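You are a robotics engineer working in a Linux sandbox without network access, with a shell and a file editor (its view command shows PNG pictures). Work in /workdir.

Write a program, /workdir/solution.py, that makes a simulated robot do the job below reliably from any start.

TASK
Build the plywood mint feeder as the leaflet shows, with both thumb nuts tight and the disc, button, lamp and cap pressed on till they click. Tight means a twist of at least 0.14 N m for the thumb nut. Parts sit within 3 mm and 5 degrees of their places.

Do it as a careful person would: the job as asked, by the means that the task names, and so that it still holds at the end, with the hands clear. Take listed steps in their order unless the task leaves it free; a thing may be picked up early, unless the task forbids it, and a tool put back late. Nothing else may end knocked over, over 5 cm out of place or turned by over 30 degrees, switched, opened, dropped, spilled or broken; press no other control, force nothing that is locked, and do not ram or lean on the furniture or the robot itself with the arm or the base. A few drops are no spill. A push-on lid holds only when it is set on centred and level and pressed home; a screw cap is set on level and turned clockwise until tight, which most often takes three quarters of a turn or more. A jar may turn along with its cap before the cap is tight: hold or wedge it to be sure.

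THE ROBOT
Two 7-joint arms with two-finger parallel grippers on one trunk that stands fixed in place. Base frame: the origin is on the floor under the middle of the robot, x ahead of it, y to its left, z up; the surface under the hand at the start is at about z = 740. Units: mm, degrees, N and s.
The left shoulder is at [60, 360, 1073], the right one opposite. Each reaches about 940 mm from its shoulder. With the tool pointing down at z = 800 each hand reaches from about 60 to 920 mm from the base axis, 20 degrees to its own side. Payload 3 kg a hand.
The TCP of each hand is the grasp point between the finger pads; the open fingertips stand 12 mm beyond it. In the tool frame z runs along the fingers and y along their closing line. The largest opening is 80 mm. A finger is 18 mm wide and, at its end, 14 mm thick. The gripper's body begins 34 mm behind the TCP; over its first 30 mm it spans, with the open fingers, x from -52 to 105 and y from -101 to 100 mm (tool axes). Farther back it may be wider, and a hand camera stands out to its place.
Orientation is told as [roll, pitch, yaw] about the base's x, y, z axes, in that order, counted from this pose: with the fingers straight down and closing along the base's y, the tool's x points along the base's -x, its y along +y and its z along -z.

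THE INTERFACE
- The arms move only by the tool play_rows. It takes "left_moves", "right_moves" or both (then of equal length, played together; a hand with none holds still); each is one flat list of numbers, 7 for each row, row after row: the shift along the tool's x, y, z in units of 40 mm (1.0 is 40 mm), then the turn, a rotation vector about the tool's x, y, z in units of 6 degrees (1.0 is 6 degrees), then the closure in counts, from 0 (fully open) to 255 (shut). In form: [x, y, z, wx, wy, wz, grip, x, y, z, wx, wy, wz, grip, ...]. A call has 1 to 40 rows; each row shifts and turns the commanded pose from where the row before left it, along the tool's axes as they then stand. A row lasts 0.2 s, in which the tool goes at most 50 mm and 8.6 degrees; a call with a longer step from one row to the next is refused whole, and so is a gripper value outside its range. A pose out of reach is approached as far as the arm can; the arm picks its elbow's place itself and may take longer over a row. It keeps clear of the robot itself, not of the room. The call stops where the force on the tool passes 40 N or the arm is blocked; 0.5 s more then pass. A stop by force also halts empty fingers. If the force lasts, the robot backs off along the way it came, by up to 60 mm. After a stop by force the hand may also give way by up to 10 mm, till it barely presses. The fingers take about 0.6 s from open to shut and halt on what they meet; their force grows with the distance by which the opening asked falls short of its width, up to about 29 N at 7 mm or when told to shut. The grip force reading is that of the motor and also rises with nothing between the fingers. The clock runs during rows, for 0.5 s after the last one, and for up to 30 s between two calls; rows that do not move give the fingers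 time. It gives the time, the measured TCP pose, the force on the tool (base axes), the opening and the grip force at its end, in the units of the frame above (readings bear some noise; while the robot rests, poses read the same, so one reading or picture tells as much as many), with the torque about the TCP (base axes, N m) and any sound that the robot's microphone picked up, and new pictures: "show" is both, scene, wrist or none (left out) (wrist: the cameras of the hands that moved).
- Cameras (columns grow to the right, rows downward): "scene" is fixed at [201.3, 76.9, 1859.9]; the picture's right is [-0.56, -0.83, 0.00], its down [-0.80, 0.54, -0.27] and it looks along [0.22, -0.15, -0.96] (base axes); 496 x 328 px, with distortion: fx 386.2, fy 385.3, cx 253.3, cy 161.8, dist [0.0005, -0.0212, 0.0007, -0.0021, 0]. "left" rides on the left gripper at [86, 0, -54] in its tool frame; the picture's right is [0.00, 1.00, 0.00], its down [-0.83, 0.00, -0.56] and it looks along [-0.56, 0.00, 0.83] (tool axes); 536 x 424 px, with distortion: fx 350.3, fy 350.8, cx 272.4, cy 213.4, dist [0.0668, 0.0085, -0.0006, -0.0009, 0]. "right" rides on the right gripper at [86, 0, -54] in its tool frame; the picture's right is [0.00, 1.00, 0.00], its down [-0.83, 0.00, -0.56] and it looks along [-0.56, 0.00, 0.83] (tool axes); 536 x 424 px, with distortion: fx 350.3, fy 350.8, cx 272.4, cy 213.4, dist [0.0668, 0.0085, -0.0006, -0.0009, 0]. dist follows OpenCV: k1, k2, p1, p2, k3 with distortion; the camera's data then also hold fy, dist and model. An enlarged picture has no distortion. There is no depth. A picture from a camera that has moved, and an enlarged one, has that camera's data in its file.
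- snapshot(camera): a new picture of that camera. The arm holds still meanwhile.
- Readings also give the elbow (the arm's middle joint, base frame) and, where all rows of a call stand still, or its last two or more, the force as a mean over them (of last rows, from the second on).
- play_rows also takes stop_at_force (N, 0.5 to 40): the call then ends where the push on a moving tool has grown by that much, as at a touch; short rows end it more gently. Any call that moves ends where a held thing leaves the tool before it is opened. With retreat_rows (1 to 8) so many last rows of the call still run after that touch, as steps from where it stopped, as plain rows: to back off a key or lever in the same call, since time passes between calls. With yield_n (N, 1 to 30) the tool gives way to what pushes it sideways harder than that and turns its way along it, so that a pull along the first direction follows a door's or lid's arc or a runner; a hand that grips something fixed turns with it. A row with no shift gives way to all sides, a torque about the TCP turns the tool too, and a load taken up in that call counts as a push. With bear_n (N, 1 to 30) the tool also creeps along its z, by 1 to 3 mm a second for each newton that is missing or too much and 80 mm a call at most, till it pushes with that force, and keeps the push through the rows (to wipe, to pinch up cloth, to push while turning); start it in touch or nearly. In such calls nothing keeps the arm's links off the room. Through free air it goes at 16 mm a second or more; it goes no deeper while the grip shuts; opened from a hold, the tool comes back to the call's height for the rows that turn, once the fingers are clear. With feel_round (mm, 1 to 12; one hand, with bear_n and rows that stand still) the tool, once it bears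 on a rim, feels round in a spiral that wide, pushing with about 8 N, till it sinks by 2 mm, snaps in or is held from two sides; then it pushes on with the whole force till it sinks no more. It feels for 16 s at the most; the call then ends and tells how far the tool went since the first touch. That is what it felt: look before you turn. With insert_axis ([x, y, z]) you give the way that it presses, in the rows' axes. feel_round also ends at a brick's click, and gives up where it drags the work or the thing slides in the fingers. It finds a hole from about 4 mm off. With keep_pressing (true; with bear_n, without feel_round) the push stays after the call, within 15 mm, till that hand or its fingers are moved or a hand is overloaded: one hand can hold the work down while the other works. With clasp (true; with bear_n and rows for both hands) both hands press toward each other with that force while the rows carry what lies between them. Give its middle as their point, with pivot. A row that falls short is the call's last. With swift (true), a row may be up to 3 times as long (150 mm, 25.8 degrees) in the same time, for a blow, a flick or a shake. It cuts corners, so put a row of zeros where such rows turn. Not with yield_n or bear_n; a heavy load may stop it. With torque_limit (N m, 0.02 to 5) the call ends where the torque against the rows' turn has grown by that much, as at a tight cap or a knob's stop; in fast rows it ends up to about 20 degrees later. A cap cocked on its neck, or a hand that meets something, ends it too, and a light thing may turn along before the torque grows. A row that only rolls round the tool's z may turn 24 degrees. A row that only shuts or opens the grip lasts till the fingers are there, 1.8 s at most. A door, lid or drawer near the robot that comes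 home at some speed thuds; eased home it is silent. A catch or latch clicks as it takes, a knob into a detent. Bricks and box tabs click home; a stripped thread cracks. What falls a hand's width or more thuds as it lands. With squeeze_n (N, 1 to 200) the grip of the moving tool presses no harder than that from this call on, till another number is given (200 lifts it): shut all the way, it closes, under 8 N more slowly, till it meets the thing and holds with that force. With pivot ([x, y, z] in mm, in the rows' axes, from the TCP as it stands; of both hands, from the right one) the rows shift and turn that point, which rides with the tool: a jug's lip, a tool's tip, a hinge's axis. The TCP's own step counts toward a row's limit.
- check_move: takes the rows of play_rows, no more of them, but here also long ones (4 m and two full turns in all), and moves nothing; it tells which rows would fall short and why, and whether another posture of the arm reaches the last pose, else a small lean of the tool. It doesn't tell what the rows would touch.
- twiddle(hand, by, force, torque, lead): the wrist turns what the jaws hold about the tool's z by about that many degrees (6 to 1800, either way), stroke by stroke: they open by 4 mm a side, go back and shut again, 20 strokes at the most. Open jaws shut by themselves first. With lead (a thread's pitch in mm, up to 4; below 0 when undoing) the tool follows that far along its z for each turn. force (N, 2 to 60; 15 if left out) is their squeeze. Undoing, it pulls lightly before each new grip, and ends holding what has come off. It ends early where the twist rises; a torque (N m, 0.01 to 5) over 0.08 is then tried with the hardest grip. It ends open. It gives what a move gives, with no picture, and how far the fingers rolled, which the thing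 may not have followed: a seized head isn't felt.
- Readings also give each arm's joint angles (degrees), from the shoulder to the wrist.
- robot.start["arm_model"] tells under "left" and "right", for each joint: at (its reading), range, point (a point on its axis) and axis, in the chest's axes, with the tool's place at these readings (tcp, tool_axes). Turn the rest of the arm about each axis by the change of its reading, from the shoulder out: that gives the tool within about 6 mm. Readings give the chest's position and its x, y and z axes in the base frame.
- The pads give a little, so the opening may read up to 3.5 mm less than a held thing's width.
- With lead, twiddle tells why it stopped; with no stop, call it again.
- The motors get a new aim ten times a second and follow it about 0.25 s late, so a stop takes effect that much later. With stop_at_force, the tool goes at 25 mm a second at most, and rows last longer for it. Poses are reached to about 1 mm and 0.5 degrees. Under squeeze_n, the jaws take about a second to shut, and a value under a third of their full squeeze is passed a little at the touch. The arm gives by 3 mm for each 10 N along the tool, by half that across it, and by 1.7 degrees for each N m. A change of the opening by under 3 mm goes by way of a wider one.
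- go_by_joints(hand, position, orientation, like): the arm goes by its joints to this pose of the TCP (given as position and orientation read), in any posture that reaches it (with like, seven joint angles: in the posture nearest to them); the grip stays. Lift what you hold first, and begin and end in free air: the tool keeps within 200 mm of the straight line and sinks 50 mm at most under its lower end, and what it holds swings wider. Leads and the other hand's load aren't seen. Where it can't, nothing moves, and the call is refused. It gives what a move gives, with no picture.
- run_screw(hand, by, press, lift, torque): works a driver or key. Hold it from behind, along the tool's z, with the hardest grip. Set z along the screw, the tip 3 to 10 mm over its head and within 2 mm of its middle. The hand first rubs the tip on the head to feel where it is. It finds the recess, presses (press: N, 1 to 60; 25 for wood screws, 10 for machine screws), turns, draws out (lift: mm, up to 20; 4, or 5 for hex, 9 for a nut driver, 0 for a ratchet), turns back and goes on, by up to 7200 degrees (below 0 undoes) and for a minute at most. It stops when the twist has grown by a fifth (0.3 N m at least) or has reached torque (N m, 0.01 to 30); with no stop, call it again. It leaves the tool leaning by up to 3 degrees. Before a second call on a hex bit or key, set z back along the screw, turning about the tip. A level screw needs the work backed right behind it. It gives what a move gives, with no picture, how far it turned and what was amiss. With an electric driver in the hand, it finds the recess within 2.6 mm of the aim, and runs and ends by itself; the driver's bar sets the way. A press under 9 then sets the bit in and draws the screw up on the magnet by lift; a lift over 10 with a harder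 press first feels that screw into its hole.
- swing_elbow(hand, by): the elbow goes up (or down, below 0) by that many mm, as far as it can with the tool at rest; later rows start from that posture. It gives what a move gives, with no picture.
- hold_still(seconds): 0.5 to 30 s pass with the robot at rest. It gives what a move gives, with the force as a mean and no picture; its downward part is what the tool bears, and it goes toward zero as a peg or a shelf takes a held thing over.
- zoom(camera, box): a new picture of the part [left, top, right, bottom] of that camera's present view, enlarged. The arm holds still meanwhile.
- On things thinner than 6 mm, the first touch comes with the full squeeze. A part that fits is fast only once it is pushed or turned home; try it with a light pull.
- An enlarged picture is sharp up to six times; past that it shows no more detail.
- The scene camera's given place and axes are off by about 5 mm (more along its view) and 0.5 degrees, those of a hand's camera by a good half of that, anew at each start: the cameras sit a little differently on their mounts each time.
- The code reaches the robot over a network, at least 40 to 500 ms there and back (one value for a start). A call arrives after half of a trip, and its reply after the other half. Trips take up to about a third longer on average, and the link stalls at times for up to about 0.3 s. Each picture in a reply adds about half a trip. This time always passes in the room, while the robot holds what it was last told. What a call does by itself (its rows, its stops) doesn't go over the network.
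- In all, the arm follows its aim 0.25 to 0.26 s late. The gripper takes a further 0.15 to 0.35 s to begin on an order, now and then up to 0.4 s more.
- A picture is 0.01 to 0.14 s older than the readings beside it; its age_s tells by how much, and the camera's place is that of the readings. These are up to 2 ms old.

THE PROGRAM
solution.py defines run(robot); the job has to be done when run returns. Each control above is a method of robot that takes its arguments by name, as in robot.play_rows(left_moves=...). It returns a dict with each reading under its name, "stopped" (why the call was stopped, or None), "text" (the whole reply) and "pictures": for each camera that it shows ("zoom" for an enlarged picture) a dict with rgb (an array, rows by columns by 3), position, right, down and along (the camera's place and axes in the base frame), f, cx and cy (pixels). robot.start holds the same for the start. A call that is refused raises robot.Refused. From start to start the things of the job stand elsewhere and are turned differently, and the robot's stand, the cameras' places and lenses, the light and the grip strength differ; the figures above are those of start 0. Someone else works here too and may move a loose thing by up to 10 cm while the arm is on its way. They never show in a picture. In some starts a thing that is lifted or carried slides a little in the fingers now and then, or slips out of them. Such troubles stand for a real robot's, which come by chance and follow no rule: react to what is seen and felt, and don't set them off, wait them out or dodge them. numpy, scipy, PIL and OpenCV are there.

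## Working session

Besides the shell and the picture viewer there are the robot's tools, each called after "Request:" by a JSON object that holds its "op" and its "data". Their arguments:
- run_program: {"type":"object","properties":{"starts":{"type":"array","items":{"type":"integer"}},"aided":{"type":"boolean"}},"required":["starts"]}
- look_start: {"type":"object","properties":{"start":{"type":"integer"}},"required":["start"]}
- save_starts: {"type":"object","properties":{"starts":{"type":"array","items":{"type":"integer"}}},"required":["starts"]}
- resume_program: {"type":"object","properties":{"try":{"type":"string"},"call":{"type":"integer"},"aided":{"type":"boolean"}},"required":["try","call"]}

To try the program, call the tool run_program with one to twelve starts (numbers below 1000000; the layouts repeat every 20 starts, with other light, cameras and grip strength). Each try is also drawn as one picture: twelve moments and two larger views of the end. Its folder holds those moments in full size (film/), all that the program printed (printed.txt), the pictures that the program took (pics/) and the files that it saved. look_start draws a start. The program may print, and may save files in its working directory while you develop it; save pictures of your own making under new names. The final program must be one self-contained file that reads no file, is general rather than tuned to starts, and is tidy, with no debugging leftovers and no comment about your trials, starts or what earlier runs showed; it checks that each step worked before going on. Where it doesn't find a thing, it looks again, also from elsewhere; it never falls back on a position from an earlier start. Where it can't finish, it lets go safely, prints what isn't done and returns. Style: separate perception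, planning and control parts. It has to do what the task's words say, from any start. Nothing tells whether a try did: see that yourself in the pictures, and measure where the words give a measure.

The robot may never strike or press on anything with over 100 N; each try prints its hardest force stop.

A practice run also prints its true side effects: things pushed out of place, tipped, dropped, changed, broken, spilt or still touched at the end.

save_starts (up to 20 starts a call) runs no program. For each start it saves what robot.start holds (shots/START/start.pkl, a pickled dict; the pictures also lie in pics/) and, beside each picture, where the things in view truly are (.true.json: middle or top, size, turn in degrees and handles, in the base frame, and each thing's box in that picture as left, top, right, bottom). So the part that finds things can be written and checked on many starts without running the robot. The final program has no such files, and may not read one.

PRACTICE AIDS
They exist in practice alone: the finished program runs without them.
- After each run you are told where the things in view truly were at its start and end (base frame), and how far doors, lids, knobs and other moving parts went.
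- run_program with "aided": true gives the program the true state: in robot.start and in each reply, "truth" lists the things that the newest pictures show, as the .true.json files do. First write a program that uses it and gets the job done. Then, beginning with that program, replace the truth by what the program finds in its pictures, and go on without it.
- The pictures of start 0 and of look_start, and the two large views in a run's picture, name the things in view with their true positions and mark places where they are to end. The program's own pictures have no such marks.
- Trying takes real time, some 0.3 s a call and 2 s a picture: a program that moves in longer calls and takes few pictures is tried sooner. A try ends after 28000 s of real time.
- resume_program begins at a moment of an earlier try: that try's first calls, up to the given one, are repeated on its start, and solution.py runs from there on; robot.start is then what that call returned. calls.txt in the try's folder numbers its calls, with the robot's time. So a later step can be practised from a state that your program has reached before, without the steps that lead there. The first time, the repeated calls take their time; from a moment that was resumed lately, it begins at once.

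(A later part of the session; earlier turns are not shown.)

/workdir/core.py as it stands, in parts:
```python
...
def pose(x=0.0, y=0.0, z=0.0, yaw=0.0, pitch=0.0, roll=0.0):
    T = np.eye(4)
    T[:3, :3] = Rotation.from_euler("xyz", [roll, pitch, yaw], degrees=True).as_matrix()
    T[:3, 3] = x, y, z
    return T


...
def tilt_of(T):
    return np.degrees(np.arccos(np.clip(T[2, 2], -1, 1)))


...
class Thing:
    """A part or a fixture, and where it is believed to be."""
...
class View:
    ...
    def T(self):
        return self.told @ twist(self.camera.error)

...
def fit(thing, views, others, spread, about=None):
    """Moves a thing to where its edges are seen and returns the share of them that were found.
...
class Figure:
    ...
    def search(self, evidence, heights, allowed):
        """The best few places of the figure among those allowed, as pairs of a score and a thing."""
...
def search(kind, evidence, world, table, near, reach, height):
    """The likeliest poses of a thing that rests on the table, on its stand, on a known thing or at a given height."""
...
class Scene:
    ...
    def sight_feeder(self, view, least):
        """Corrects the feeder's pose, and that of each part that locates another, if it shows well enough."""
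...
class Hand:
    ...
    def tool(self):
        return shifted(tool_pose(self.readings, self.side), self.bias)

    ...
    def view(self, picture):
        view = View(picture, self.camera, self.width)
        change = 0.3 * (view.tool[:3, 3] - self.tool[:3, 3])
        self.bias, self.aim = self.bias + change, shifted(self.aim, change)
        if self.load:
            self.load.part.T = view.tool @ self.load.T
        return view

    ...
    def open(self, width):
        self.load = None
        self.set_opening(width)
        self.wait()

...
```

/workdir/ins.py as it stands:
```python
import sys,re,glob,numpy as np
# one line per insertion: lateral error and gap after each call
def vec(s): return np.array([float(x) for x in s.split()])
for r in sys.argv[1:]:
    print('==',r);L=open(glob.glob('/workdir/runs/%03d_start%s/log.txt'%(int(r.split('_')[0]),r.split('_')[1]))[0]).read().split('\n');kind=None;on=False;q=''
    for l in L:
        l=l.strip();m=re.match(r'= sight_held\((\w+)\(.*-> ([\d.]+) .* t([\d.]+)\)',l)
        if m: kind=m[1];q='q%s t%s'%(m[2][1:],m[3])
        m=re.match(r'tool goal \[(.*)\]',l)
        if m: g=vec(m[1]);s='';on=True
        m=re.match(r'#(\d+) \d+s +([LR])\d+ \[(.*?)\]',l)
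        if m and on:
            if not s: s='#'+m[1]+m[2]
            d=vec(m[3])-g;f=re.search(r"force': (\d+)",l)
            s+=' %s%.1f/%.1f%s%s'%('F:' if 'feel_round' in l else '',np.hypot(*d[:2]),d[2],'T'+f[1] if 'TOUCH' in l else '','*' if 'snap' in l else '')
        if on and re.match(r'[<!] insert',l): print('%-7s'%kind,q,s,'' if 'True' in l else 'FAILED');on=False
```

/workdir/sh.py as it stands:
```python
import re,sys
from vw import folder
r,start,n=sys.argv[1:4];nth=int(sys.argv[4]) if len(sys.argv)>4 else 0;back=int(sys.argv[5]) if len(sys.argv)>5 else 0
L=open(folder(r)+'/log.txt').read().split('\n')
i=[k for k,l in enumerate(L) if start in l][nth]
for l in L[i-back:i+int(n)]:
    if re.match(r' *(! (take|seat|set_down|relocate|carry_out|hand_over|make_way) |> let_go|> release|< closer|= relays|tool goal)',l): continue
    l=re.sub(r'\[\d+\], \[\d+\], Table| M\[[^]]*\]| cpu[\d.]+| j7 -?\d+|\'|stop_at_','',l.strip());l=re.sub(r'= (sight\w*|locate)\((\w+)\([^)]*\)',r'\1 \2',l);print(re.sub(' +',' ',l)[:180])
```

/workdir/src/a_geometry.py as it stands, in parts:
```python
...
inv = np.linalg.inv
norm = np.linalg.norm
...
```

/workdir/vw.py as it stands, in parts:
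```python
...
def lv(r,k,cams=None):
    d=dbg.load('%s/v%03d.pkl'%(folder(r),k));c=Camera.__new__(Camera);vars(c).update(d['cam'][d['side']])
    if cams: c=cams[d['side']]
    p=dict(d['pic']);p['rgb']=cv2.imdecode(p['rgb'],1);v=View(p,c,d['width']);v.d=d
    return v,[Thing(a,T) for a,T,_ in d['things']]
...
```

View /workdir/runs/027_start114/film.png

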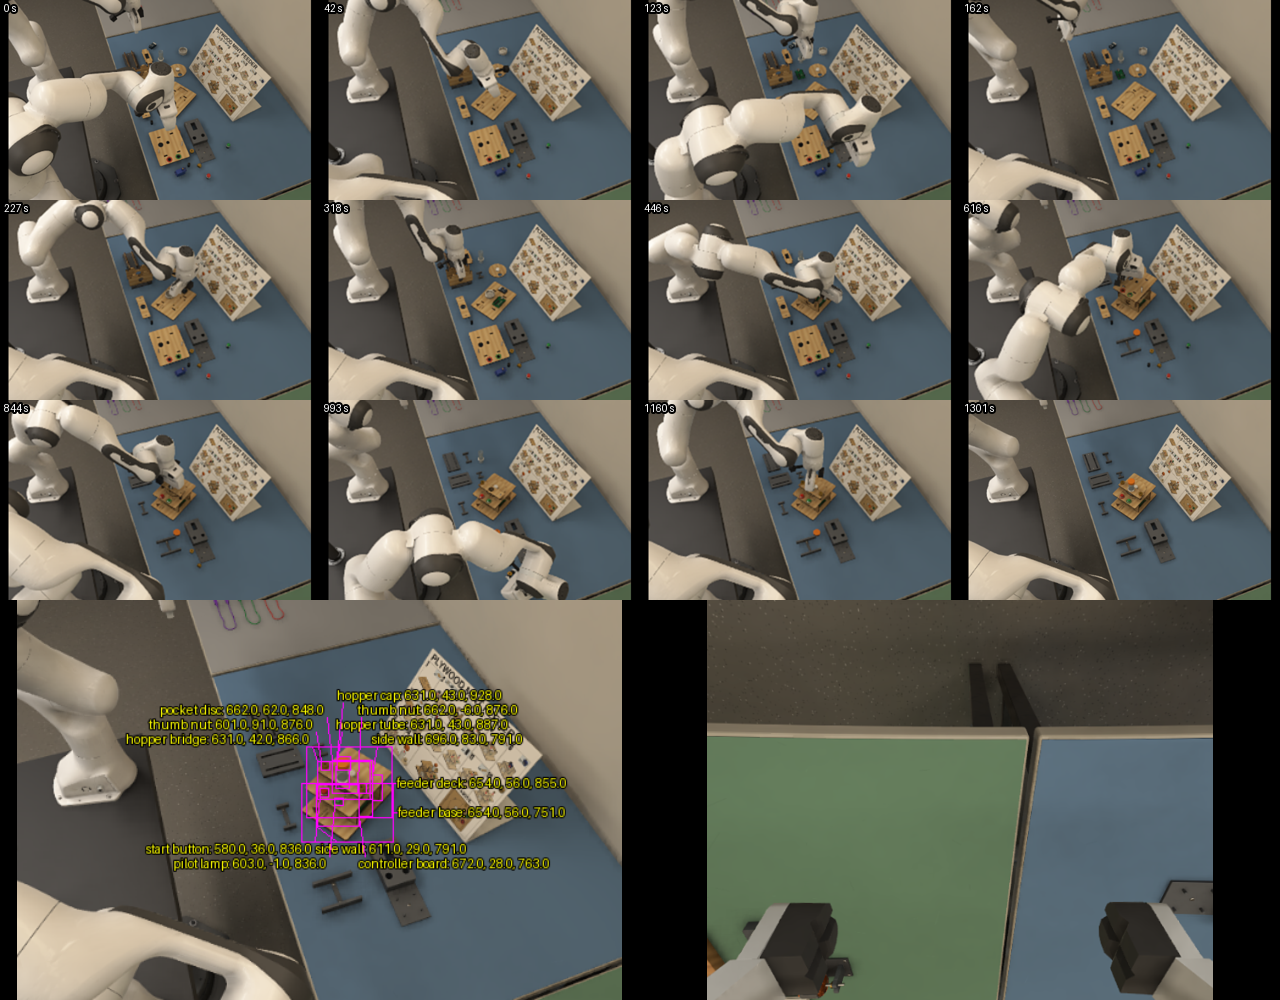

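```bash
cd /workdir; python3 sh.py 27_114 'passed its limit' 22 0 22; echo; python3 ins.py 27_112 | grep -E "servo|plate" | cut -c1-220; python3 ins.py 27_111 27_105 27_117 27_109 27_101 27_114 27_112 27_113 27_104 27_115 | grep -E "brace|FAILED" | cut -c1-190
```

```text
bridge(632.6 42.4 862.9 y-148.5 t0.0) belief-truth [ 1.57 0.4 -0.07] yaw -0.5
plate(656.0 56.6 814.0 y-148.0 t0.0) belief-truth [1.97 0.65 0.04] yaw 0.0
brace(627.2 102.6 801.7 y-147.4 t0.0) belief-truth [ 2.18 0.65 -0.25] yaw 0.6
brace(683.9 10.7 802.1 y-148.0 t0.0) belief-truth [1.94 0.67 0.12] yaw 0.0
battery(720.1 97.9 747.6 y-148.2 t0.0) belief-truth [1.71 0.4 0.41] yaw -0.2
lamp(604.2 -1.0 820.5 y62.0 t0.0) belief-truth [1.21 0. 0.54] yaw 36.0
button(581.7 36.1 819.8 y62.0 t0.0) belief-truth [ 1.76 0.05 -0.59] yaw 45.0
nut(602.7 90.7 869.0 y61.9 t0.0)
nut(663.3 -6.1 869.3 y62.0 t0.0)
spacer(663.6 -5.8 838.2 y1.9 t0.0) belief-truth [2.55 0.21 0.7 ] yaw 37.9
spacer(603.7 91.1 837.9 y-28.1 t0.0) belief-truth [1.75 0.08 0.42] yaw -83.1
cap(599.6 -133.7 740.0 y-11.9 t0.0)
missing []
#558 1226s L18 [ 336.7 642.7 1055.1] F[-1.5 0. 0. ] w79.7
#559 1227s L1 [ 340.3 638.7 1050.2] F[-0.1 -0.5 -0.7] w79.7
> take(way[cap right w34 gap46 room8.0 c2.5 lean0 (632.0 42.1 921.1 y1.7 t0.0)])
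#561 1232s R18 [ 597. -129.3 810.6] F[-0.9 0. -0.1] w46.1
#562 1233s R1 [ 599.6 -134.5 813.4] F[-0.4 -0.5 0.1] w46.1
sight cap, view151, 110) -> True (599.1 -133.4 740.0 y-11.1 t0.0) 
> grasp(cap(599.1 -133.4 740.0 y-11.1 t0.0), Grip)
#564 1236s R3 [ 598.9 -133.4 770.5] F[1. 0.6 0.1] w46.1 {force: 4}
#565 1239s R10 [ 598.9 -134.8 752.3] F[0.9 1.2 1.8] w46.1 {force: 5}
#566 1240s R1 [ 598.6 -135.1 752.6] F[-0.4 -1.5 2.1] w33.2 STOP stopped in row 1 (right hand): the force on the tool passed its limit at 40 N (the readings are from after the stop)
! grasp Setback stopped in row 1 (right hand): the force on the tool passed its limit at 40 N (the readings are from after the stop); the commanded pose is now the measured one
! attempt Setback stopped in row 1 (right hand): the force on the tool passed its limit at 40 N (the readings are from after the stop); the commanded pose is now the measured one
#567 1242s R1 [ 598.4 -135.1 752.3] F[ 0.3 -0.2 0.1] w45.5
#568 1244s R6 [ 599.8 -135.2 813.2] F[0.3 0.3 0. ] w45.5
> attempt(step:cap)
#569 1250s R23 [ 337.7 -637.8 1050.6] F[-0.3 0.3 0. ] w79.9
> take(way[cap left w34 gap46 room8.0 c3.0 lean0 (632.0 42.1 921.1 y1.7 t0.0)])
#571 1258s L35 [ 600. -135. 818.9] F[ 0. 0.7 -0.4] w45.9
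sight cap, view152, 110) -> True (600.3 -134.4 740.0 y-9.0 t0.0) 
> grasp(cap(600.3 -134.4 740.0 y-9.0 t0.0), Grip)
#573 1261s L4 [ 599.2 -132.3 767.8] F[-0.3 -0.1 -0.5] w45.9 {force: 4}
#574 1262s L1 [ 600.3 -134.7 768.9] F[ 0. -0.2 0.1] w45.9 {force: 4}
#575 1264s L8 [ 599.8 -136.1 754.4] F[ 0. -0.8 -0.1] w45.9 {force: 5}
#576 1266s L2 [ 600.4 -136.4 756. ] F[ 0. -0.6 0.5] w45.9 {force: 5}
#577 1268s L1 [ 600.4 -136.3 756. ] F[-0.1 -0.6 0.1] w32.9
#578 1270s L3 [ 599.1 -136.3 786.3] F[-0.1 -0.2 0. ] w32.9 {force: 12}
> seat(left, step:cap, 150.00)

plate   q.96 t0.3 #152L 0.3/20.9 0.3/0.5T4 
servo   q.82 t1.2 #168R 0.9/29.8 0.5/29.6 0.6/29.5 0.6/26.3T4 0.9/29.1 0.6/29.2 0.9/30.6 0.5/26.5T4 0.7/29.1 0.7/29.2 1.4/29.8 0.9/26.3T4 1.1/25.3T8 F:1.7/18.3 2.0/18.4T4 2.2/12.0T12 FAILED
servo   q.59 t12.3 #188R 0.8/29.9 0.3/28.9 1.1/18.2T4 1.2/17.1T8 F:2.3/16.1 2.8/16.4T4 2.6/16.4T12 FAILED
servo   q.60 t0.5 #199R 0.4/29.2 0.5/18.1T4 1.0/17.1T8 F:2.4/16.2 1.9/16.3T4 2.1/16.4T12 FAILED
servo   q.61 t0.2 #214R 0.7/29.3 0.3/29.1 1.0/17.1T4 0.9/16.6T8 F:2.0/15.8 2.4/16.6T4 2.2/16.1T12 FAILED
servo   q.52 t0.3 #224R 0.8/15.9T4 0.7/15.8T6 FAILED
servo   q.37 t10.9 #244L 0.8/29.6 0.8/29.8 0.6/29.2 0.4/10.4T4 1.1/10.5T8 F:3.2/9.4 2.8/9.3T4 2.0/9.2T12 FAILED
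servo   q.78 t15.1 #256L 0.7/29.1 0.8/30.3 0.8/28.3 0.1/21.5T4 0.7/21.8T8 F:8.2/9.8 7.6/9.6T4 7.8/9.7T12 FAILED
servo   q.75 t0.1 #268L 0.1/29.7 0.6/21.5T4 1.1/21.7T8 F:7.0/10.3 7.3/10.0T4 7.0/10.0T12 FAILED
servo   q.77 t0.4 #278L 0.2/29.0 0.0/21.5T4 0.7/21.5T8 F:6.6/10.1 6.5/9.9T4 6.1/9.9T12 FAILED
servo   q.76 t0.9 #309R 0.4/29.4 0.2/0.4T4 
brace   q.97 t0.8 #120R 0.2/31.6 0.6/0.1T4 
brace   q.99 t0.8 #135R 0.3/32.1 0.7/0.3T4 
brace   q.97 t0.3 #117L 1.0/32.4 0.5/32.2 0.7/33.0 0.6/0.4T4 
brace   q.00 t0.2 #135L 0.8/32.4 0.6/32.7 0.7/32.6 0.4/0.5T4 
lamp    q.70 t11.7 #217R 0.3/13.8 0.2/14.8 0.4/5.1T4 0.3/4.7T6 FAILED
brace   q.99 t0.4 #130L 0.6/32.3 1.2/32.5 0.4/32.3 0.7/-0.5T4 
brace   q.93 t0.8 #148L 0.9/31.2 0.4/32.7 1.2/2.3T4 0.4/1.8T6 0.9/1.8T8 
tube    q.68 t0.4 #429L 0.6/26.9 0.3/27.9 0.4/23.6T4 0.6/23.6T6 1.0/23.5T8 FAILED
brace   q.93 t0.9 #162L 0.5/32.9 0.8/14.4T4 0.6/18.5 0.3/17.7 1.0/0.3T4 
brace   q.96 t0.3 #182L 1.3/30.8 0.8/33.8 1.2/32.0 1.5/-0.0T4 
brace   q.96 t0.1 #123L 0.5/33.3 0.6/32.0 0.5/31.9 0.8/0.5T4 
brace   q.95 t0.5 #141L 0.9/32.7 0.8/32.6 0.5/32.9 1.0/-0.8T4 
tube    q.83 t0.5 #433R 0.8/26.9 0.6/27.8 0.5/27.5 0.8/24.5T4 1.1/27.4 0.2/27.2 0.3/24.2T4 1.3/27.1 1.1/28.1 1.1/27.9 1.0/24.2T4 0.8/24.3T6 0.8/24.3T8 FAILED
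brace   q.90 t0.3 #192L 1.7/32.7 0.6/32.8 0.5/32.9 1.1/1.3T4 0.7/0.8T6 
brace   q.90 t0.1 #210L 0.5/30.9 2.7/4.0T4 2.5/3.8T6 2.2/3.4T8 
servo   q.78 t0.5 #252R 1.9/29.1 0.9/29.6 0.6/29.1 1.6/6.2T4 1.7/6.0T8 F:1.3/5.3 1.8/5.4T4 2.8/5.3T12 FAILED
tube    q.86 t0.8 #520L 0.6/26.5 1.2/28.3 0.8/27.6 0.9/24.0T4 0.9/27.8 0.1/28.1 1.4/24.6T4 0.6/26.5 0.3/28.3 1.0/24.5T4 1.7/24.1T6 1.5/24.1T8 FAILED
brace   q.45 t0.3 #118R 0.9/32.3 0.4/33.0 0.5/0.5T4 
brace   q.88 t0.3 #134R 0.9/32.6 0.7/32.3 0.9/32.7 0.7/0.9T4 
servo   q.82 t1.2 #168R 0.9/29.8 0.5/29.6 0.6/29.5 0.6/26.3T4 0.9/29.1 0.6/29.2 0.9/30.6 0.5/26.5T4 0.7/29.1 0.7/29.2 1.4/29.8 0.9/26.3T4 1.1/25.3T8 F:1.7/18.3 2.0/18.4T4 2.2/12.0T12 FAILED
servo   q.59 t12.3 #188R 0.8/29.9 0.3/28.9 1.1/18.2T4 1.2/17.1T8 F:2.3/16.1 2.8/16.4T4 2.6/16.4T12 FAILED
servo   q.60 t0.5 #199R 0.4/29.2 0.5/18.1T4 1.0/17.1T8 F:2.4/16.2 1.9/16.3T4 2.1/16.4T12 FAILED
servo   q.61 t0.2 #214R 0.7/29.3 0.3/29.1 1.0/17.1T4 0.9/16.6T8 F:2.0/15.8 2.4/16.6T4 2.2/16.1T12 FAILED
servo   q.52 t0.3 #224R 0.8/15.9T4 0.7/15.8T6 FAILED
servo   q.37 t10.9 #244L 0.8/29.6 0.8/29.8 0.6/29.2 0.4/10.4T4 1.1/10.5T8 F:3.2/9.4 2.8/9.3T4 2.0/9.2T12 FAILED
servo   q.78 t15.1 #256L 0.7/29.1 0.8/30.3 0.8/28.3 0.1/21.5T4 0.7/21.8T8 F:8.2/9.8 7.6/9.6T4 7.8/9.7T12 FAILED
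servo   q.75 t0.1 #268L 0.1/29.7 0.6/21.5T4 1.1/21.7T8 F:7.0/10.3 7.3/10.0T4 7.0/10.0T12 FAILED
servo   q.77 t0.4 #278L 0.2/29.0 0.0/21.5T4 0.7/21.5T8 F:6.6/10.1 6.5/9.9T4 6.1/9.9T12 FAILED
brace   q.93 t0.2 #137L 0.9/32.4 0.7/32.9 0.2/32.0 1.2/0.1T4 
brace   q.96 t0.2 #155L 0.9/31.5 0.2/32.7 1.1/19.8T4 0.6/-0.1T6 
tube    q.82 t0.1 #458R 2.8/27.2 0.5/26.4 0.9/24.8T4 1.6/27.3 0.8/27.1 0.2/27.1 0.3/24.4T4 0.9/24.5T6 0.6/24.5T8 FAILED
tube    q.84 t0.2 #471R 0.6/28.1 0.7/28.1 0.7/27.0 0.8/24.8T4 0.8/26.7 0.8/27.5 0.8/27.5 1.1/24.6T4 1.7/28.1 1.2/27.9 0.0/28.1 1.4/24.6T4 1.4/24.6T6 1.3/24.8T8 FAILED
tube    q.83 t0.2 #489R 0.7/27.4 0.5/28.1 0.6/26.8 0.7/24.4T4 1.0/27.7 1.3/26.7 0.4/27.6 1.6/24.7T4 0.8/26.8 0.4/27.8 0.8/24.6T4 0.6/24.6T6 0.6/24.6T8 FAILED
brace   q.87 t0.2 #127R 0.7/32.5 0.5/32.5 0.9/32.5 0.9/-0.0T4 
brace   q.99 t0.2 #145R 0.4/32.0 0.9/0.2T4 
brace   q.90 t0.3 #142L 0.6/31.8 0.4/32.6 0.9/0.2T4 
brace   q.00 t0.8 #158L 0.7/31.8 0.7/32.9 0.6/31.9 0.2/1.3T4 0.2/1.1T6 
```

```bash
cd /workdir; python3 sh.py 27_112 'attempt(step:servo' 62 0 0 | cut -c1-170
```

```text
> attempt(step:servo)
#157 378s L23 [ 340.7 639.1 1051.6] F[-0.4 0.5 -0.5] w80.1
> take(way[servo right w20 gap32 room3.8 c5.6 lean15 (416.8 -30.1 793.0 y-89.1 t0.0)])
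#159 383s R17 [ 484.6 -237.2 847.1] F[-0.1 0. 1.3] w32.1
sight servo, view53, 110) -> True (484.4 -240.6 745.0 y-89.7 t0.0) belief-truth [-0.55 -0.59 2. ] yaw 0.3
> grasp(servo(484.4 -240.6 745.0 y-89.7 t0.0), Grip)
#161 386s R3 [ 484.2 -238.6 813.5] F[-0.6 1.2 0.4] w32.1 {force: 4}
#162 390s R15 [ 484.4 -237.7 788.3] F[-0.8 -0.4 0.6] w32.1 {force: 5}
#163 391s R1 [ 484.4 -237.8 788.4] F[-0.2 -0.3 0.3] w19.4
#164 393s R3 [ 484.1 -238.4 818. ] F[ 0.4 0.7 -0.2] w19.4 {force: 12}
> seat(right, step:servo, -0.00)
#165 396s R13 [416.3 -26.8 890.1] F[ 0.5 -1. -0.3] w19.4
sight_held servo, view54, False) -> 0.82 (414.7 -28.6 844.4 y-89.3 t1.2) belief-truth [-0.9 0.25 -0.7 ] yaw 0.7
= sight_feeder(view55, 0.50) -> True base(417.0 -32.2 739.9 y-89.0 t0.0) belief-truth [-1.01 -2.15 -0.1 ] yaw -0.0
> insert((416.7 -32.6 793.1 y-88.9 t0.0), 27.00, [2], False, None)
#168 400s R3 [418.1 -29.9 868.6] F[-0.1 -0.5 -0.2] w19.4 {force: 4}
#169 401s R1 [417.1 -30.9 868.4] F[ 0.5 -0.6 -0.5] w19.4 {force: 4}
#170 402s R1 [416.9 -30. 868.3] F[-0.1 -0.1 -0.3] w19.4 {force: 4}
#171 403s R18 [416.9 -30.1 865.1] F[ 0.6 -0.1 -0.6] w19.4 {force: 4} TOUCH
#172 404s R1 [418. -31.1 867.9] F[ 0.3 -0.5 -0.3] w19.4 {force: 4}
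#173 405s R1 [417. -29.9 868. ] F[0. 0.7 0.6] w19.4 {force: 4}
#174 406s R1 [418.2 -30.6 869.4] F[-0.1 0.4 -1. ] w19.4 {force: 4}
#175 408s R18 [417.8 -30.3 865.3] F[0.5 0. 0.8] w19.4 {force: 4} TOUCH
#176 409s R1 [417.8 -30.9 867.9] F[-0.3 -0.8 -0.3] w19.4 {force: 4}
#177 410s R1 [416.9 -30.9 868. ] F[ 1. 0.1 -1.2] w19.4 {force: 4}
#178 411s R1 [416.2 -29.6 868.6] F[-0.1 0.9 -0.9] w19.4 {force: 4}
#179 413s R18 [417.4 -29.5 865.1] F[-0.8 -0.5 -0.3] w19.4 {force: 4} TOUCH
#180 415s R17 [417.2 -29.3 864.1] F[-0.5 -0.1 0.5] w19.4 {force: 8} TOUCH
#181 432s R2 [416.9 -32.1 857.1] F[-0.7 1.3 8.5] w19.4 {bear_n: 8, feel_round: 2.5} the right tool went since the first touch: [-0.3, -2.2, -6.8]
#182 434s R12 [416.4 -32.2 857.2] F[2.8 1.9 2.2] w19.4 {force: 4} TOUCH
#183 436s R14 [416.2 -28.5 850.8] F[1.9 2.1 3.7] w19.5 {force: 12} TOUCH
< insert False
#184 438s R3 [416.5 -29.8 881.5] F[-0.4 0.4 -0.5] w19.4 {force: 12}
#185 440s R1 [416.5 -30.7 893.2] F[-0.8 -0.4 -0.1] w19.4
sight_held servo, view56, True) -> 0.59 (418.0 -44.5 852.2 y-90.1 t12.3) belief-truth [ 0.09 -1.71 -5.4 ] yaw -1.1
= sight_feeder(view57, 0.50) -> True base(417.3 -29.9 739.8 y-89.1 t0.0) belief-truth [-0.69 0.12 -0.25] yaw -0.1
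> insert((416.7 -30.3 792.9 y-89.0 t0.0), 27.00, [2], False, None)
#188 443s R3 [417.3 -26.1 865.7] F[0. 0.5 0.4] w19.4 {force: 4}
#189 444s R1 [417.5 -25.2 864.7] F[-0.4 0. -1.6] w19.4 {force: 4}
#190 447s R18 [418.2 -24.8 854.1] F[0.7 0.2 1.7] w19.4 {force: 4} TOUCH
#191 448s R13 [418. -24.4 853. ] F[-0.6 -0.3 0.9] w19.4 {force: 8} TOUCH
#192 466s R2 [417.5 -23.1 852. ] F[0.1 0.8 7.8] w19.4 {bear_n: 8, feel_round: 2.5} the right tool went since the first touch: [-0.1, 1.7, -0.7]
#193 467s R11 [417.7 -22.6 852.3] F[-0.1 0.4 2.3] w19.4 {force: 4} TOUCH
#194 469s R13 [417.5 -22.8 852.2] F[-1.1 0.7 2.7] w19.4 {force: 12} TOUCH
< insert False
#195 471s R3 [416.8 -23.9 883.6] F[-0.6 0.7 -0.3] w19.4 {force: 12}
#196 472s R1 [417.4 -26.5 890. ] F[-0.5 -0.7 -1.3] w19.4
sight_held servo, view58, True) -> 0.60 (417.0 -31.7 847.5 y-88.8 t0.5) belief-truth [-0.14 -1.58 -2.6 ] yaw -1.8
= sight_feeder(view59, 0.50) -> True base(416.9 -30.5 739.9 y-89.0 t0.0) belief-truth [-1.12 -0.46 -0.06] yaw -0.0
> insert((416.3 -30.5 793.1 y-88.9 t0.0), 27.00, [2], False, None)
#199 476s R3 [417.4 -25.6 865. ] F[-0.1 0.5 0.5] w19.4 {force: 4}
#200 478s R18 [417.4 -25.2 853.9] F[0.7 0.8 0. ] w19.4 {force: 4} TOUCH
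#201 480s R13 [417.5 -24.6 852.9] F[0.9 0.2 1.6] w19.4 {force: 8} TOUCH
#202 497s R2 [417.4 -23.1 852. ] F[-2.7 1.3 8.2] w19.4 {bear_n: 8, feel_round: 2.5} the right tool went since the first touch: [0.1, 2.2, -0.4]
#203 499s R11 [417.8 -23.8 852.1] F[-0.8 0.4 2.5] w19.4 {force: 4} TOUCH
#204 501s R13 [418.4 -24. 852.2] F[-0.5 0.5 2.4] w19.4 {force: 12} TOUCH
< insert False
#205 503s R3 [417.9 -24.7 883.1] F[-0.1 -0.1 -0.9] w19.4 {force: 12}
#206 504s R1 [416.9 -24.9 889.8] F[ 0.2 -0.7 0.2] w19.4
```

```bash
cd /workdir; python3 vw.py 27_112:52,55,57:base,plate 27_112:54,56,58:servo; cat > t51.py <<'E'
import re,sys,glob,numpy as np
# errors of the feeder's pose in the sighting just before each insertion
E={}
for f in sorted(glob.glob('runs/02[4-7]*/log.txt')):
    kind=None;e=None
    for l in open(f):
        m=re.search(r'= sight_held\((\w+)\(.*belief-truth \[(.*?)\]',l)
        if m: kind=m[1];h=np.array(m[2].split(),float)
        elif 'sight_held' in l: kind=re.search(r'sight_held\((\w+)',l)[1];h=np.full(3,np.nan)
        m=re.search(r'= sight_feeder.*belief-truth \[(.*?)\]',l)
        if m: e=np.array(m[1].split(),float)
        if '> insert' in l and e is not None: E.setdefault(kind,[]).append((np.hypot(*e[:2]),np.hypot(*(h-e)[:2]),f[5:17]));e=None
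for k,v in E.items():
    a=np.array([x[:2] for x in v]);print('%-8s n%3d feeder rms %.2f max %.2f | held-feeder rms %.2f'%(k,len(v),np.sqrt((a[:,0]**2).mean()),a[:,0].max(),np.sqrt(np.nanmean(a[:,1]**2))),[(x[2],round(float(x[0]),1)) for x in v if x[0]>1.7][:5])
E
python3 t51.py
```

```text
dish     n 34 feeder rms 0.71 max 1.16 | held-feeder rms 0.69 []
battery  n 34 feeder rms 0.79 max 2.05 | held-feeder rms 0.97 [('026_start85/', 2.0)]
board    n 32 feeder rms 0.76 max 1.97 | held-feeder rms 0.87 [('026_start85/', 2.0)]
wall     n 65 feeder rms 0.82 max 1.69 | held-feeder rms 0.71 []
brace    n 66 feeder rms 0.76 max 3.46 | held-feeder rms 1.04 [('026_start89/', 3.5)]
plate    n 31 feeder rms 0.68 max 1.23 | held-feeder rms 0.79 []
servo    n 47 feeder rms 0.92 max 2.38 | held-feeder rms 1.21 [('026_start89/', 1.9), ('026_start89/', 2.0), ('027_start112', 2.4), ('027_start117', 1.9)]
deck     n 31 feeder rms 0.83 max 1.36 | held-feeder rms 0.69 []
button   n 30 feeder rms 0.64 max 1.25 | held-feeder rms 0.73 []
lamp     n 34 feeder rms 0.62 max 1.08 | held-feeder rms 0.86 []
disc     n 30 feeder rms 0.82 max 1.38 | held-feeder rms 0.18 []
spacer   n 62 feeder rms 0.72 max 1.51 | held-feeder rms 0.97 []
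bridge   n 28 feeder rms 0.69 max 1.45 | held-feeder rms 0.69 []
nut      n 64 feeder rms 0.68 max 1.37 | held-feeder rms 163.17 []
tube     n 38 feeder rms 0.67 max 1.12 | held-feeder rms 0.64 []
cap      n 33 feeder rms 0.74 max 1.39 | held-feeder rms 1.77 []
```

View /workdir/v/a.png

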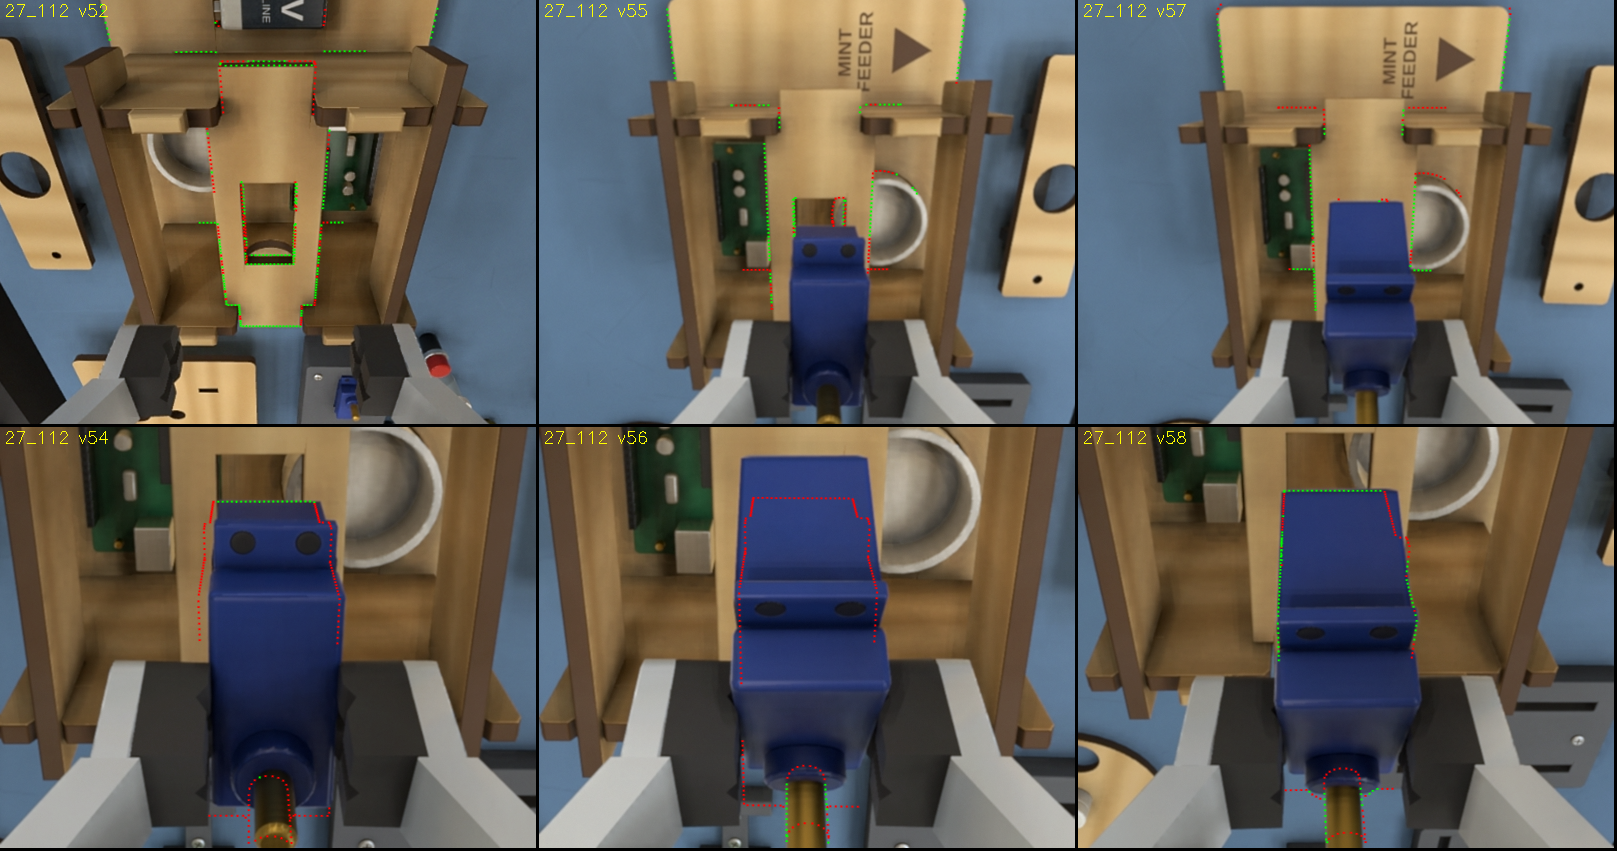

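```bash
cd /workdir; sed -n '/^class Solid/,/def edges/p' src/a_geometry.py; cat > t52.py <<'E'
import re,sys,copy
from vw import *
def joined(first,others):
    solids=[]
    for th in (first,*others):
        for s in th.solids:
            c=copy.copy(s);c.at=inv(first.T)@th.T@s.at;solids.append(c)
    return Thing(first.kind,first.T,solids)
R={}
for f in sorted(glob.glob('runs/02[5-7]*/log.txt')):
    r=f[:-8];kind=None
    for l in open(f):
        m=re.search(r'= sight_held\((\w+)\(',l)
        if m: kind=m[1]
        m=re.search(r'= sight_feeder\(view(\d+)',l)
        if m: k=int(m[1])
        if '> insert' in l and kind in('servo','deck','plate','brace') and k:
            v,W=lv(r,k);k=0;F=[t for t,(a,T,s) in zip(W,v.d['things']) if s];base=[t for t in F if t.kind=='base'][0]
            tr=[o for o in v.d['truth'] if o['name']=='feeder base']
            if not tr: continue
            row=[]
            for ex in ((),('wall',),('wall','plate'),('wall','plate','brace')):
                o=[t for t in F if t.kind in ex];J=joined(base,o)
                q=fit(J,[v],[t for t in W if t is not base and t not in o],(1.5,1.5,.3,0,0,1))
                row+=[norm((J.T[:2,3]-tr[0]['centre'][:2])),q]
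            R.setdefault(kind,[]).append(row)
np.set_printoptions(precision=2,suppress=True)
for k,a in R.items():
    a=np.array(a);print(k,len(a),'rms',np.sqrt((a[:,::2]**2).mean(0)),'max',a[:,::2].max(0),'q mean',a[:,1::2].mean(0),'q min',a[:,1::2].min(0))
E
python3 t52.py
```

```text
class Solid:
    """A prism: an outline with holes, drawn out from low to high along z of its own frame."""

    def __init__(self, outline, low, high, face, side=None, holes=(), at=np.eye(4), exact=True):
        self.low, self.high, self.at, self.exact = low, high, at, exact
        self.face, self.side = face, side or face
        self.loops = [outline] + [hole[::-1] for hole in holes]
        self.start = np.vstack(self.loops)
        run = np.vstack([np.roll(loop, -1, 0) - loop for loop in self.loops])
        self.length = norm(run, axis=1)
        self.along = unit(run)
        self.normal = self.along[:, ::-1] * [1, -1]
        first = np.cumsum([0] + [len(loop) for loop in self.loops])
        self.before = np.concatenate([np.roll(np.arange(a, b), 1) for a, b in zip(first, first[1:])])
        self.crease = (self.along * self.along[self.before]).sum(1) < 0.8
        self.bounds = np.array([[*outline.min(0), low], [*outline.max(0), high]])

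    def cast(self, origin, rays, limit):
        """Which rays hit before their limit, how far away, on which normal, and whether on a side."""
        rays = np.where(abs(rays) < 1e-7, 1e-7, rays)
        a, b = (self.bounds[0] - origin) / rays, (self.bounds[1] - origin) / rays
        near, far = np.minimum(a, b), np.maximum(a, b)
        enter, leave = near.max(1), far.min(1)
        index = np.flatnonzero((enter < leave) & (leave > 0) & (enter < limit))
        flat = rays[index, :2].astype(np.float32)
        near, far = near[index, 2:], far[index, 2:]
        slope = flat @ np.float32(self.normal.T)
        slope[slope == 0] = 1e-9
        offset = self.start - origin[:2]
        t = np.float32((offset * self.normal).sum(1)) / slope
        s = t * (flat @ np.float32(self.along.T)) - np.float32((offset * self.along).sum(1))
        crosses = (s >= 0) & (s < self.length)
        beyond = crosses & (t > near)
        on_face = (beyond.sum(1) % 2 == 1) & (near[:, 0] > 0)
        t = np.where(beyond & (slope < 0) & (t < far) & (t > 0), t, np.inf)
        wall = t.argmin(1)
        depth = np.where(on_face, near[:, 0], t.min(1))
        normal = np.c_[self.normal[wall] * ~on_face[:, None], -np.sign(rays[index, 2]) * on_face]
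        hit = depth < limit[index]
        return index[hit], depth[hit], normal[hit], ~on_face[hit]

    def rim(self, step):
        """Evenly spaced points of the loops, and the wall on which each lies."""
        ends = np.cumsum(self.length)
        s = np.arange(step / 2, ends[-1], step) if ends[-1] > step else np.zeros(1)
        wall = np.searchsorted(ends, s)
        return self.start[wall] + self.along[wall] * (s - ends[wall] + self.length[wall])[:, None], wall

    def edges(self, eye, step):
brace 54 rms [0.63 0.65 0.65 0.64] max [1.47 1.4  1.4  1.4 ] q mean [0.89 0.8  0.8  0.8 ] q min [0.77 0.46 0.46 0.41]
plate 25 rms [0.67 1.37 1.37 1.05] max [1.24 5.77 5.77 3.68] q mean [0.75 0.72 0.72 0.71] q min [0.57 0.23 0.23 0.14]
servo 40 rms [0.96 0.86 0.87 0.83] max [2.08 1.65 2.12 1.66] q mean [0.69 0.71 0.69 0.68] q min [0.   0.46 0.45 0.55]
deck 24 rms [0.78 0.71 0.7  0.68] max [1.32 1.31 1.25 1.32] q mean [0.93 0.81 0.69 0.68] q min [0. 0. 0. 0.]
```

```bash
cd /workdir; cat > t53.py <<'E'
import re,sys,copy,time
from vw import *
# held parts that showed poorly: does a start from a turned pose do better?
for f in sorted(glob.glob('runs/02[4-7]*/log.txt')):
    r=f[:-8]
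    for l in open(f):
        m=re.search(r'= sight_held\((\w+)\(.*view(\d+), (\w+)\) -> ([\d.]+) \((.*?)\)(.*?)cpu',l)
        if m and float(m[4])<0.7:
            v,W=lv(r,int(m[2]));p=min([t for t in W if t.kind==m[1]],key=lambda t:norm(t.middle-v.tool[:3,3]));O=[t for t in W if t is not p]
            tr=[o['centre'] for o in v.d['truth'] if 'centre' in o and norm(np.array(o['centre'])-p.middle)<25]
            out=[]
            for turn in (-30,-15,15,30):
                s=Thing(p.kind,v.tool@pose(z=4)@pose(pitch=turn)@pose(z=-4)@inv(v.tool)@p.T);q=fit(s,[v],O,(3,.5,3,1,6,2),v.tool)
                out.append((q,tilt_of(s.T),min([norm(s.middle-c) for c in tr],default=-1)))
            b=max(out);print(r[5:],m[1],m[2],m[3],'q',m[4],m[5].split()[-1],re.sub(' +',' ',m[6])[13:40],'| best q%.2f t%.0f err %.1f'%b)
E
python3 t53.py
```

```text
024_start46 board 32 False q 0.68 t0.2  [ 0.73 -0.29 -0.33] yaw -0 | best q0.69 t0 err 0.9
024_start55 servo 57 False q 0.64 t0.9  [ 0.84 -0.01 -0.29] yaw -0 | best q0.73 t3 err 2.4
024_start56 button 69 False q 0.67 t0.6  [0.72 0.07 0.61] yaw -23.1 | best q0.68 t1 err 0.9
025_start48 battery 29 False q 0.65 t1.1  [ 0.5 -0.73 -0.71] yaw 0.1 | best q0.68 t4 err 1.1
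025_start49 board 32 False q 0.53 t0.7  [ 0.62 0.23 -0.32] yaw -0. | best q0.78 t29 err 12.8
025_start51 board 36 False q 0.65 t0.6  [-0.36 -0.95 -0.67] yaw 0. | best q0.63 t1 err 1.2
025_start57 board 55 False q 0.63 t0.2  [ 0.22 -0.37 -1.06] yaw 0. | best q0.63 t0 err 1.2
025_start80 board 32 False q 0.67 t0.3  [ 0.17 -0.92 -0.78] yaw 0. | best q0.67 t0 err 1.3
025_start83 board 33 False q 0.69 t1.7  [-1.19 0.69 -0.8 ] yaw 1.1 | best q0.75 t3 err 1.9
025_start87 nut 97 False q 0.66 t0.5  | best q0.67 t1 err -1.0
025_start90 board 34 False q 0.62 t0.2  [ 0.02 -1.35 -0.2 ] yaw -0 | best q0.65 t0 err 1.7
026_start81 board 31 False q 0.62 t0.9  [ 0.96 -0.42 -0.77] yaw -0 | best q0.62 t1 err 1.4
026_start85 lamp 74 False q 0.61 t0.3  | best q0.71 t20 err -1.0
026_start86 board 32 False q 0.68 t0.5  [ 0.65 -0.97 -0.36] yaw 0. | best q0.69 t0 err 1.2
026_start88 battery 28 False q 0.67 t0.6  [ 0.16 -0.67 0.03] yaw 0.1 | best q0.80 t4 err 1.7
026_start88 board 32 False q 0.56 t0.8  [-1.06 0.46 -0.9 ] yaw 0.1 | best q0.57 t1 err 0.9
026_start88 button 67 False q 0.69 t1.8  [-0.35 -0.45 -0.42] yaw 77 | best q0.71 t2 err 0.5
026_start89 board 32 False q 0.57 t0.3  [-1.73 -0.88 -0.38] yaw 0. | best q0.63 t29 err 12.2
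026_start89 button 74 False q 0.69 t0.5  [0. 0.12 0.05] yaw -75.0  | best q0.70 t1 err 0.4
026_start97 battery 26 False q 0.69 t0.4  [-0.59 1.19 0.2 ] yaw 0.2  | best q0.76 t1 err 1.4
026_start97 board 30 False q 0.66 t0.1  [-0.27 0.25 -0.18] yaw 0.4 | best q0.66 t0 err 0.4
027_start101 board 30 False q 0.56 t0.6  [-0.65 -0.29 -1.14] yaw 0. | best q0.66 t28 err 13.4
027_start109 board 35 False q 0.58 t0.1  [-0.6 -0.4 -0.36] yaw -0.2 | best q0.79 t27 err 13.6
027_start109 servo 64 False q 0.55 t1.8  [-0.39 0.35 -0.46] yaw 0.2 | best q0.55 t6 err 3.4
027_start112 brace 42 False q 0.45 t0.3  [-0.23 0.8 0.46] yaw -0.8  | best q0.44 t19 err 4.3
027_start112 servo 56 True q 0.59 t12.3  [ 0.09 -1.71 -5.4 ] yaw -1 | best q0.60 t12 err 5.7
027_start112 servo 58 True q 0.60 t0.5  [-0.14 -1.58 -2.6 ] yaw -1 | best q0.80 t25 err 5.7
027_start112 servo 60 True q 0.62 t0.3  [-0.7 -1.04 -1.93] yaw -1. | best q0.81 t25 err 5.2
027_start112 servo 63 False q 0.61 t0.2  [-0.4 -1.21 -2.34] yaw -1. | best q0.81 t25 err 5.7
027_start112 servo 65 False q 0.52 t0.3  [-0.19 -1.05 -1.92] yaw -1 | best q0.76 t27 err 5.7
027_start112 servo 68 False q 0.37 t10.9  [ -0.39 -1.98 -10.94] yaw  | best q0.86 t30 err 8.4
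027_start113 board 30 False q 0.57 t0.5  [-0.57 0.13 -0.85] yaw 0.2 | best q0.64 t39 err 11.9
027_start114 battery 51 False q 0.67 t0.5  [ 1.79 -0.17 0.25] yaw 0.2 | best q0.74 t4 err 3.0
027_start115 servo 56 False q 0.58 t0.6  [-0.76 0.64 -0.52] yaw 0.6 | best q0.61 t1 err 2.2
027_start117 dish 23 False q 0.67 t0.8  [ 1.1 -1.2 -0.59] yaw 18.3 | best q0.69 t0 err 1.8
027_start117 board 31 False q 0.56 t0.1  [-0.65 -0.08 -1.33] yaw -0 | best q0.58 t15 err 5.3
027_start117 tube 95 False q 0.68 t0.4  [-0.16 -0.51 -0.66] yaw 52 | best q0.71 t1 err 1.1
```

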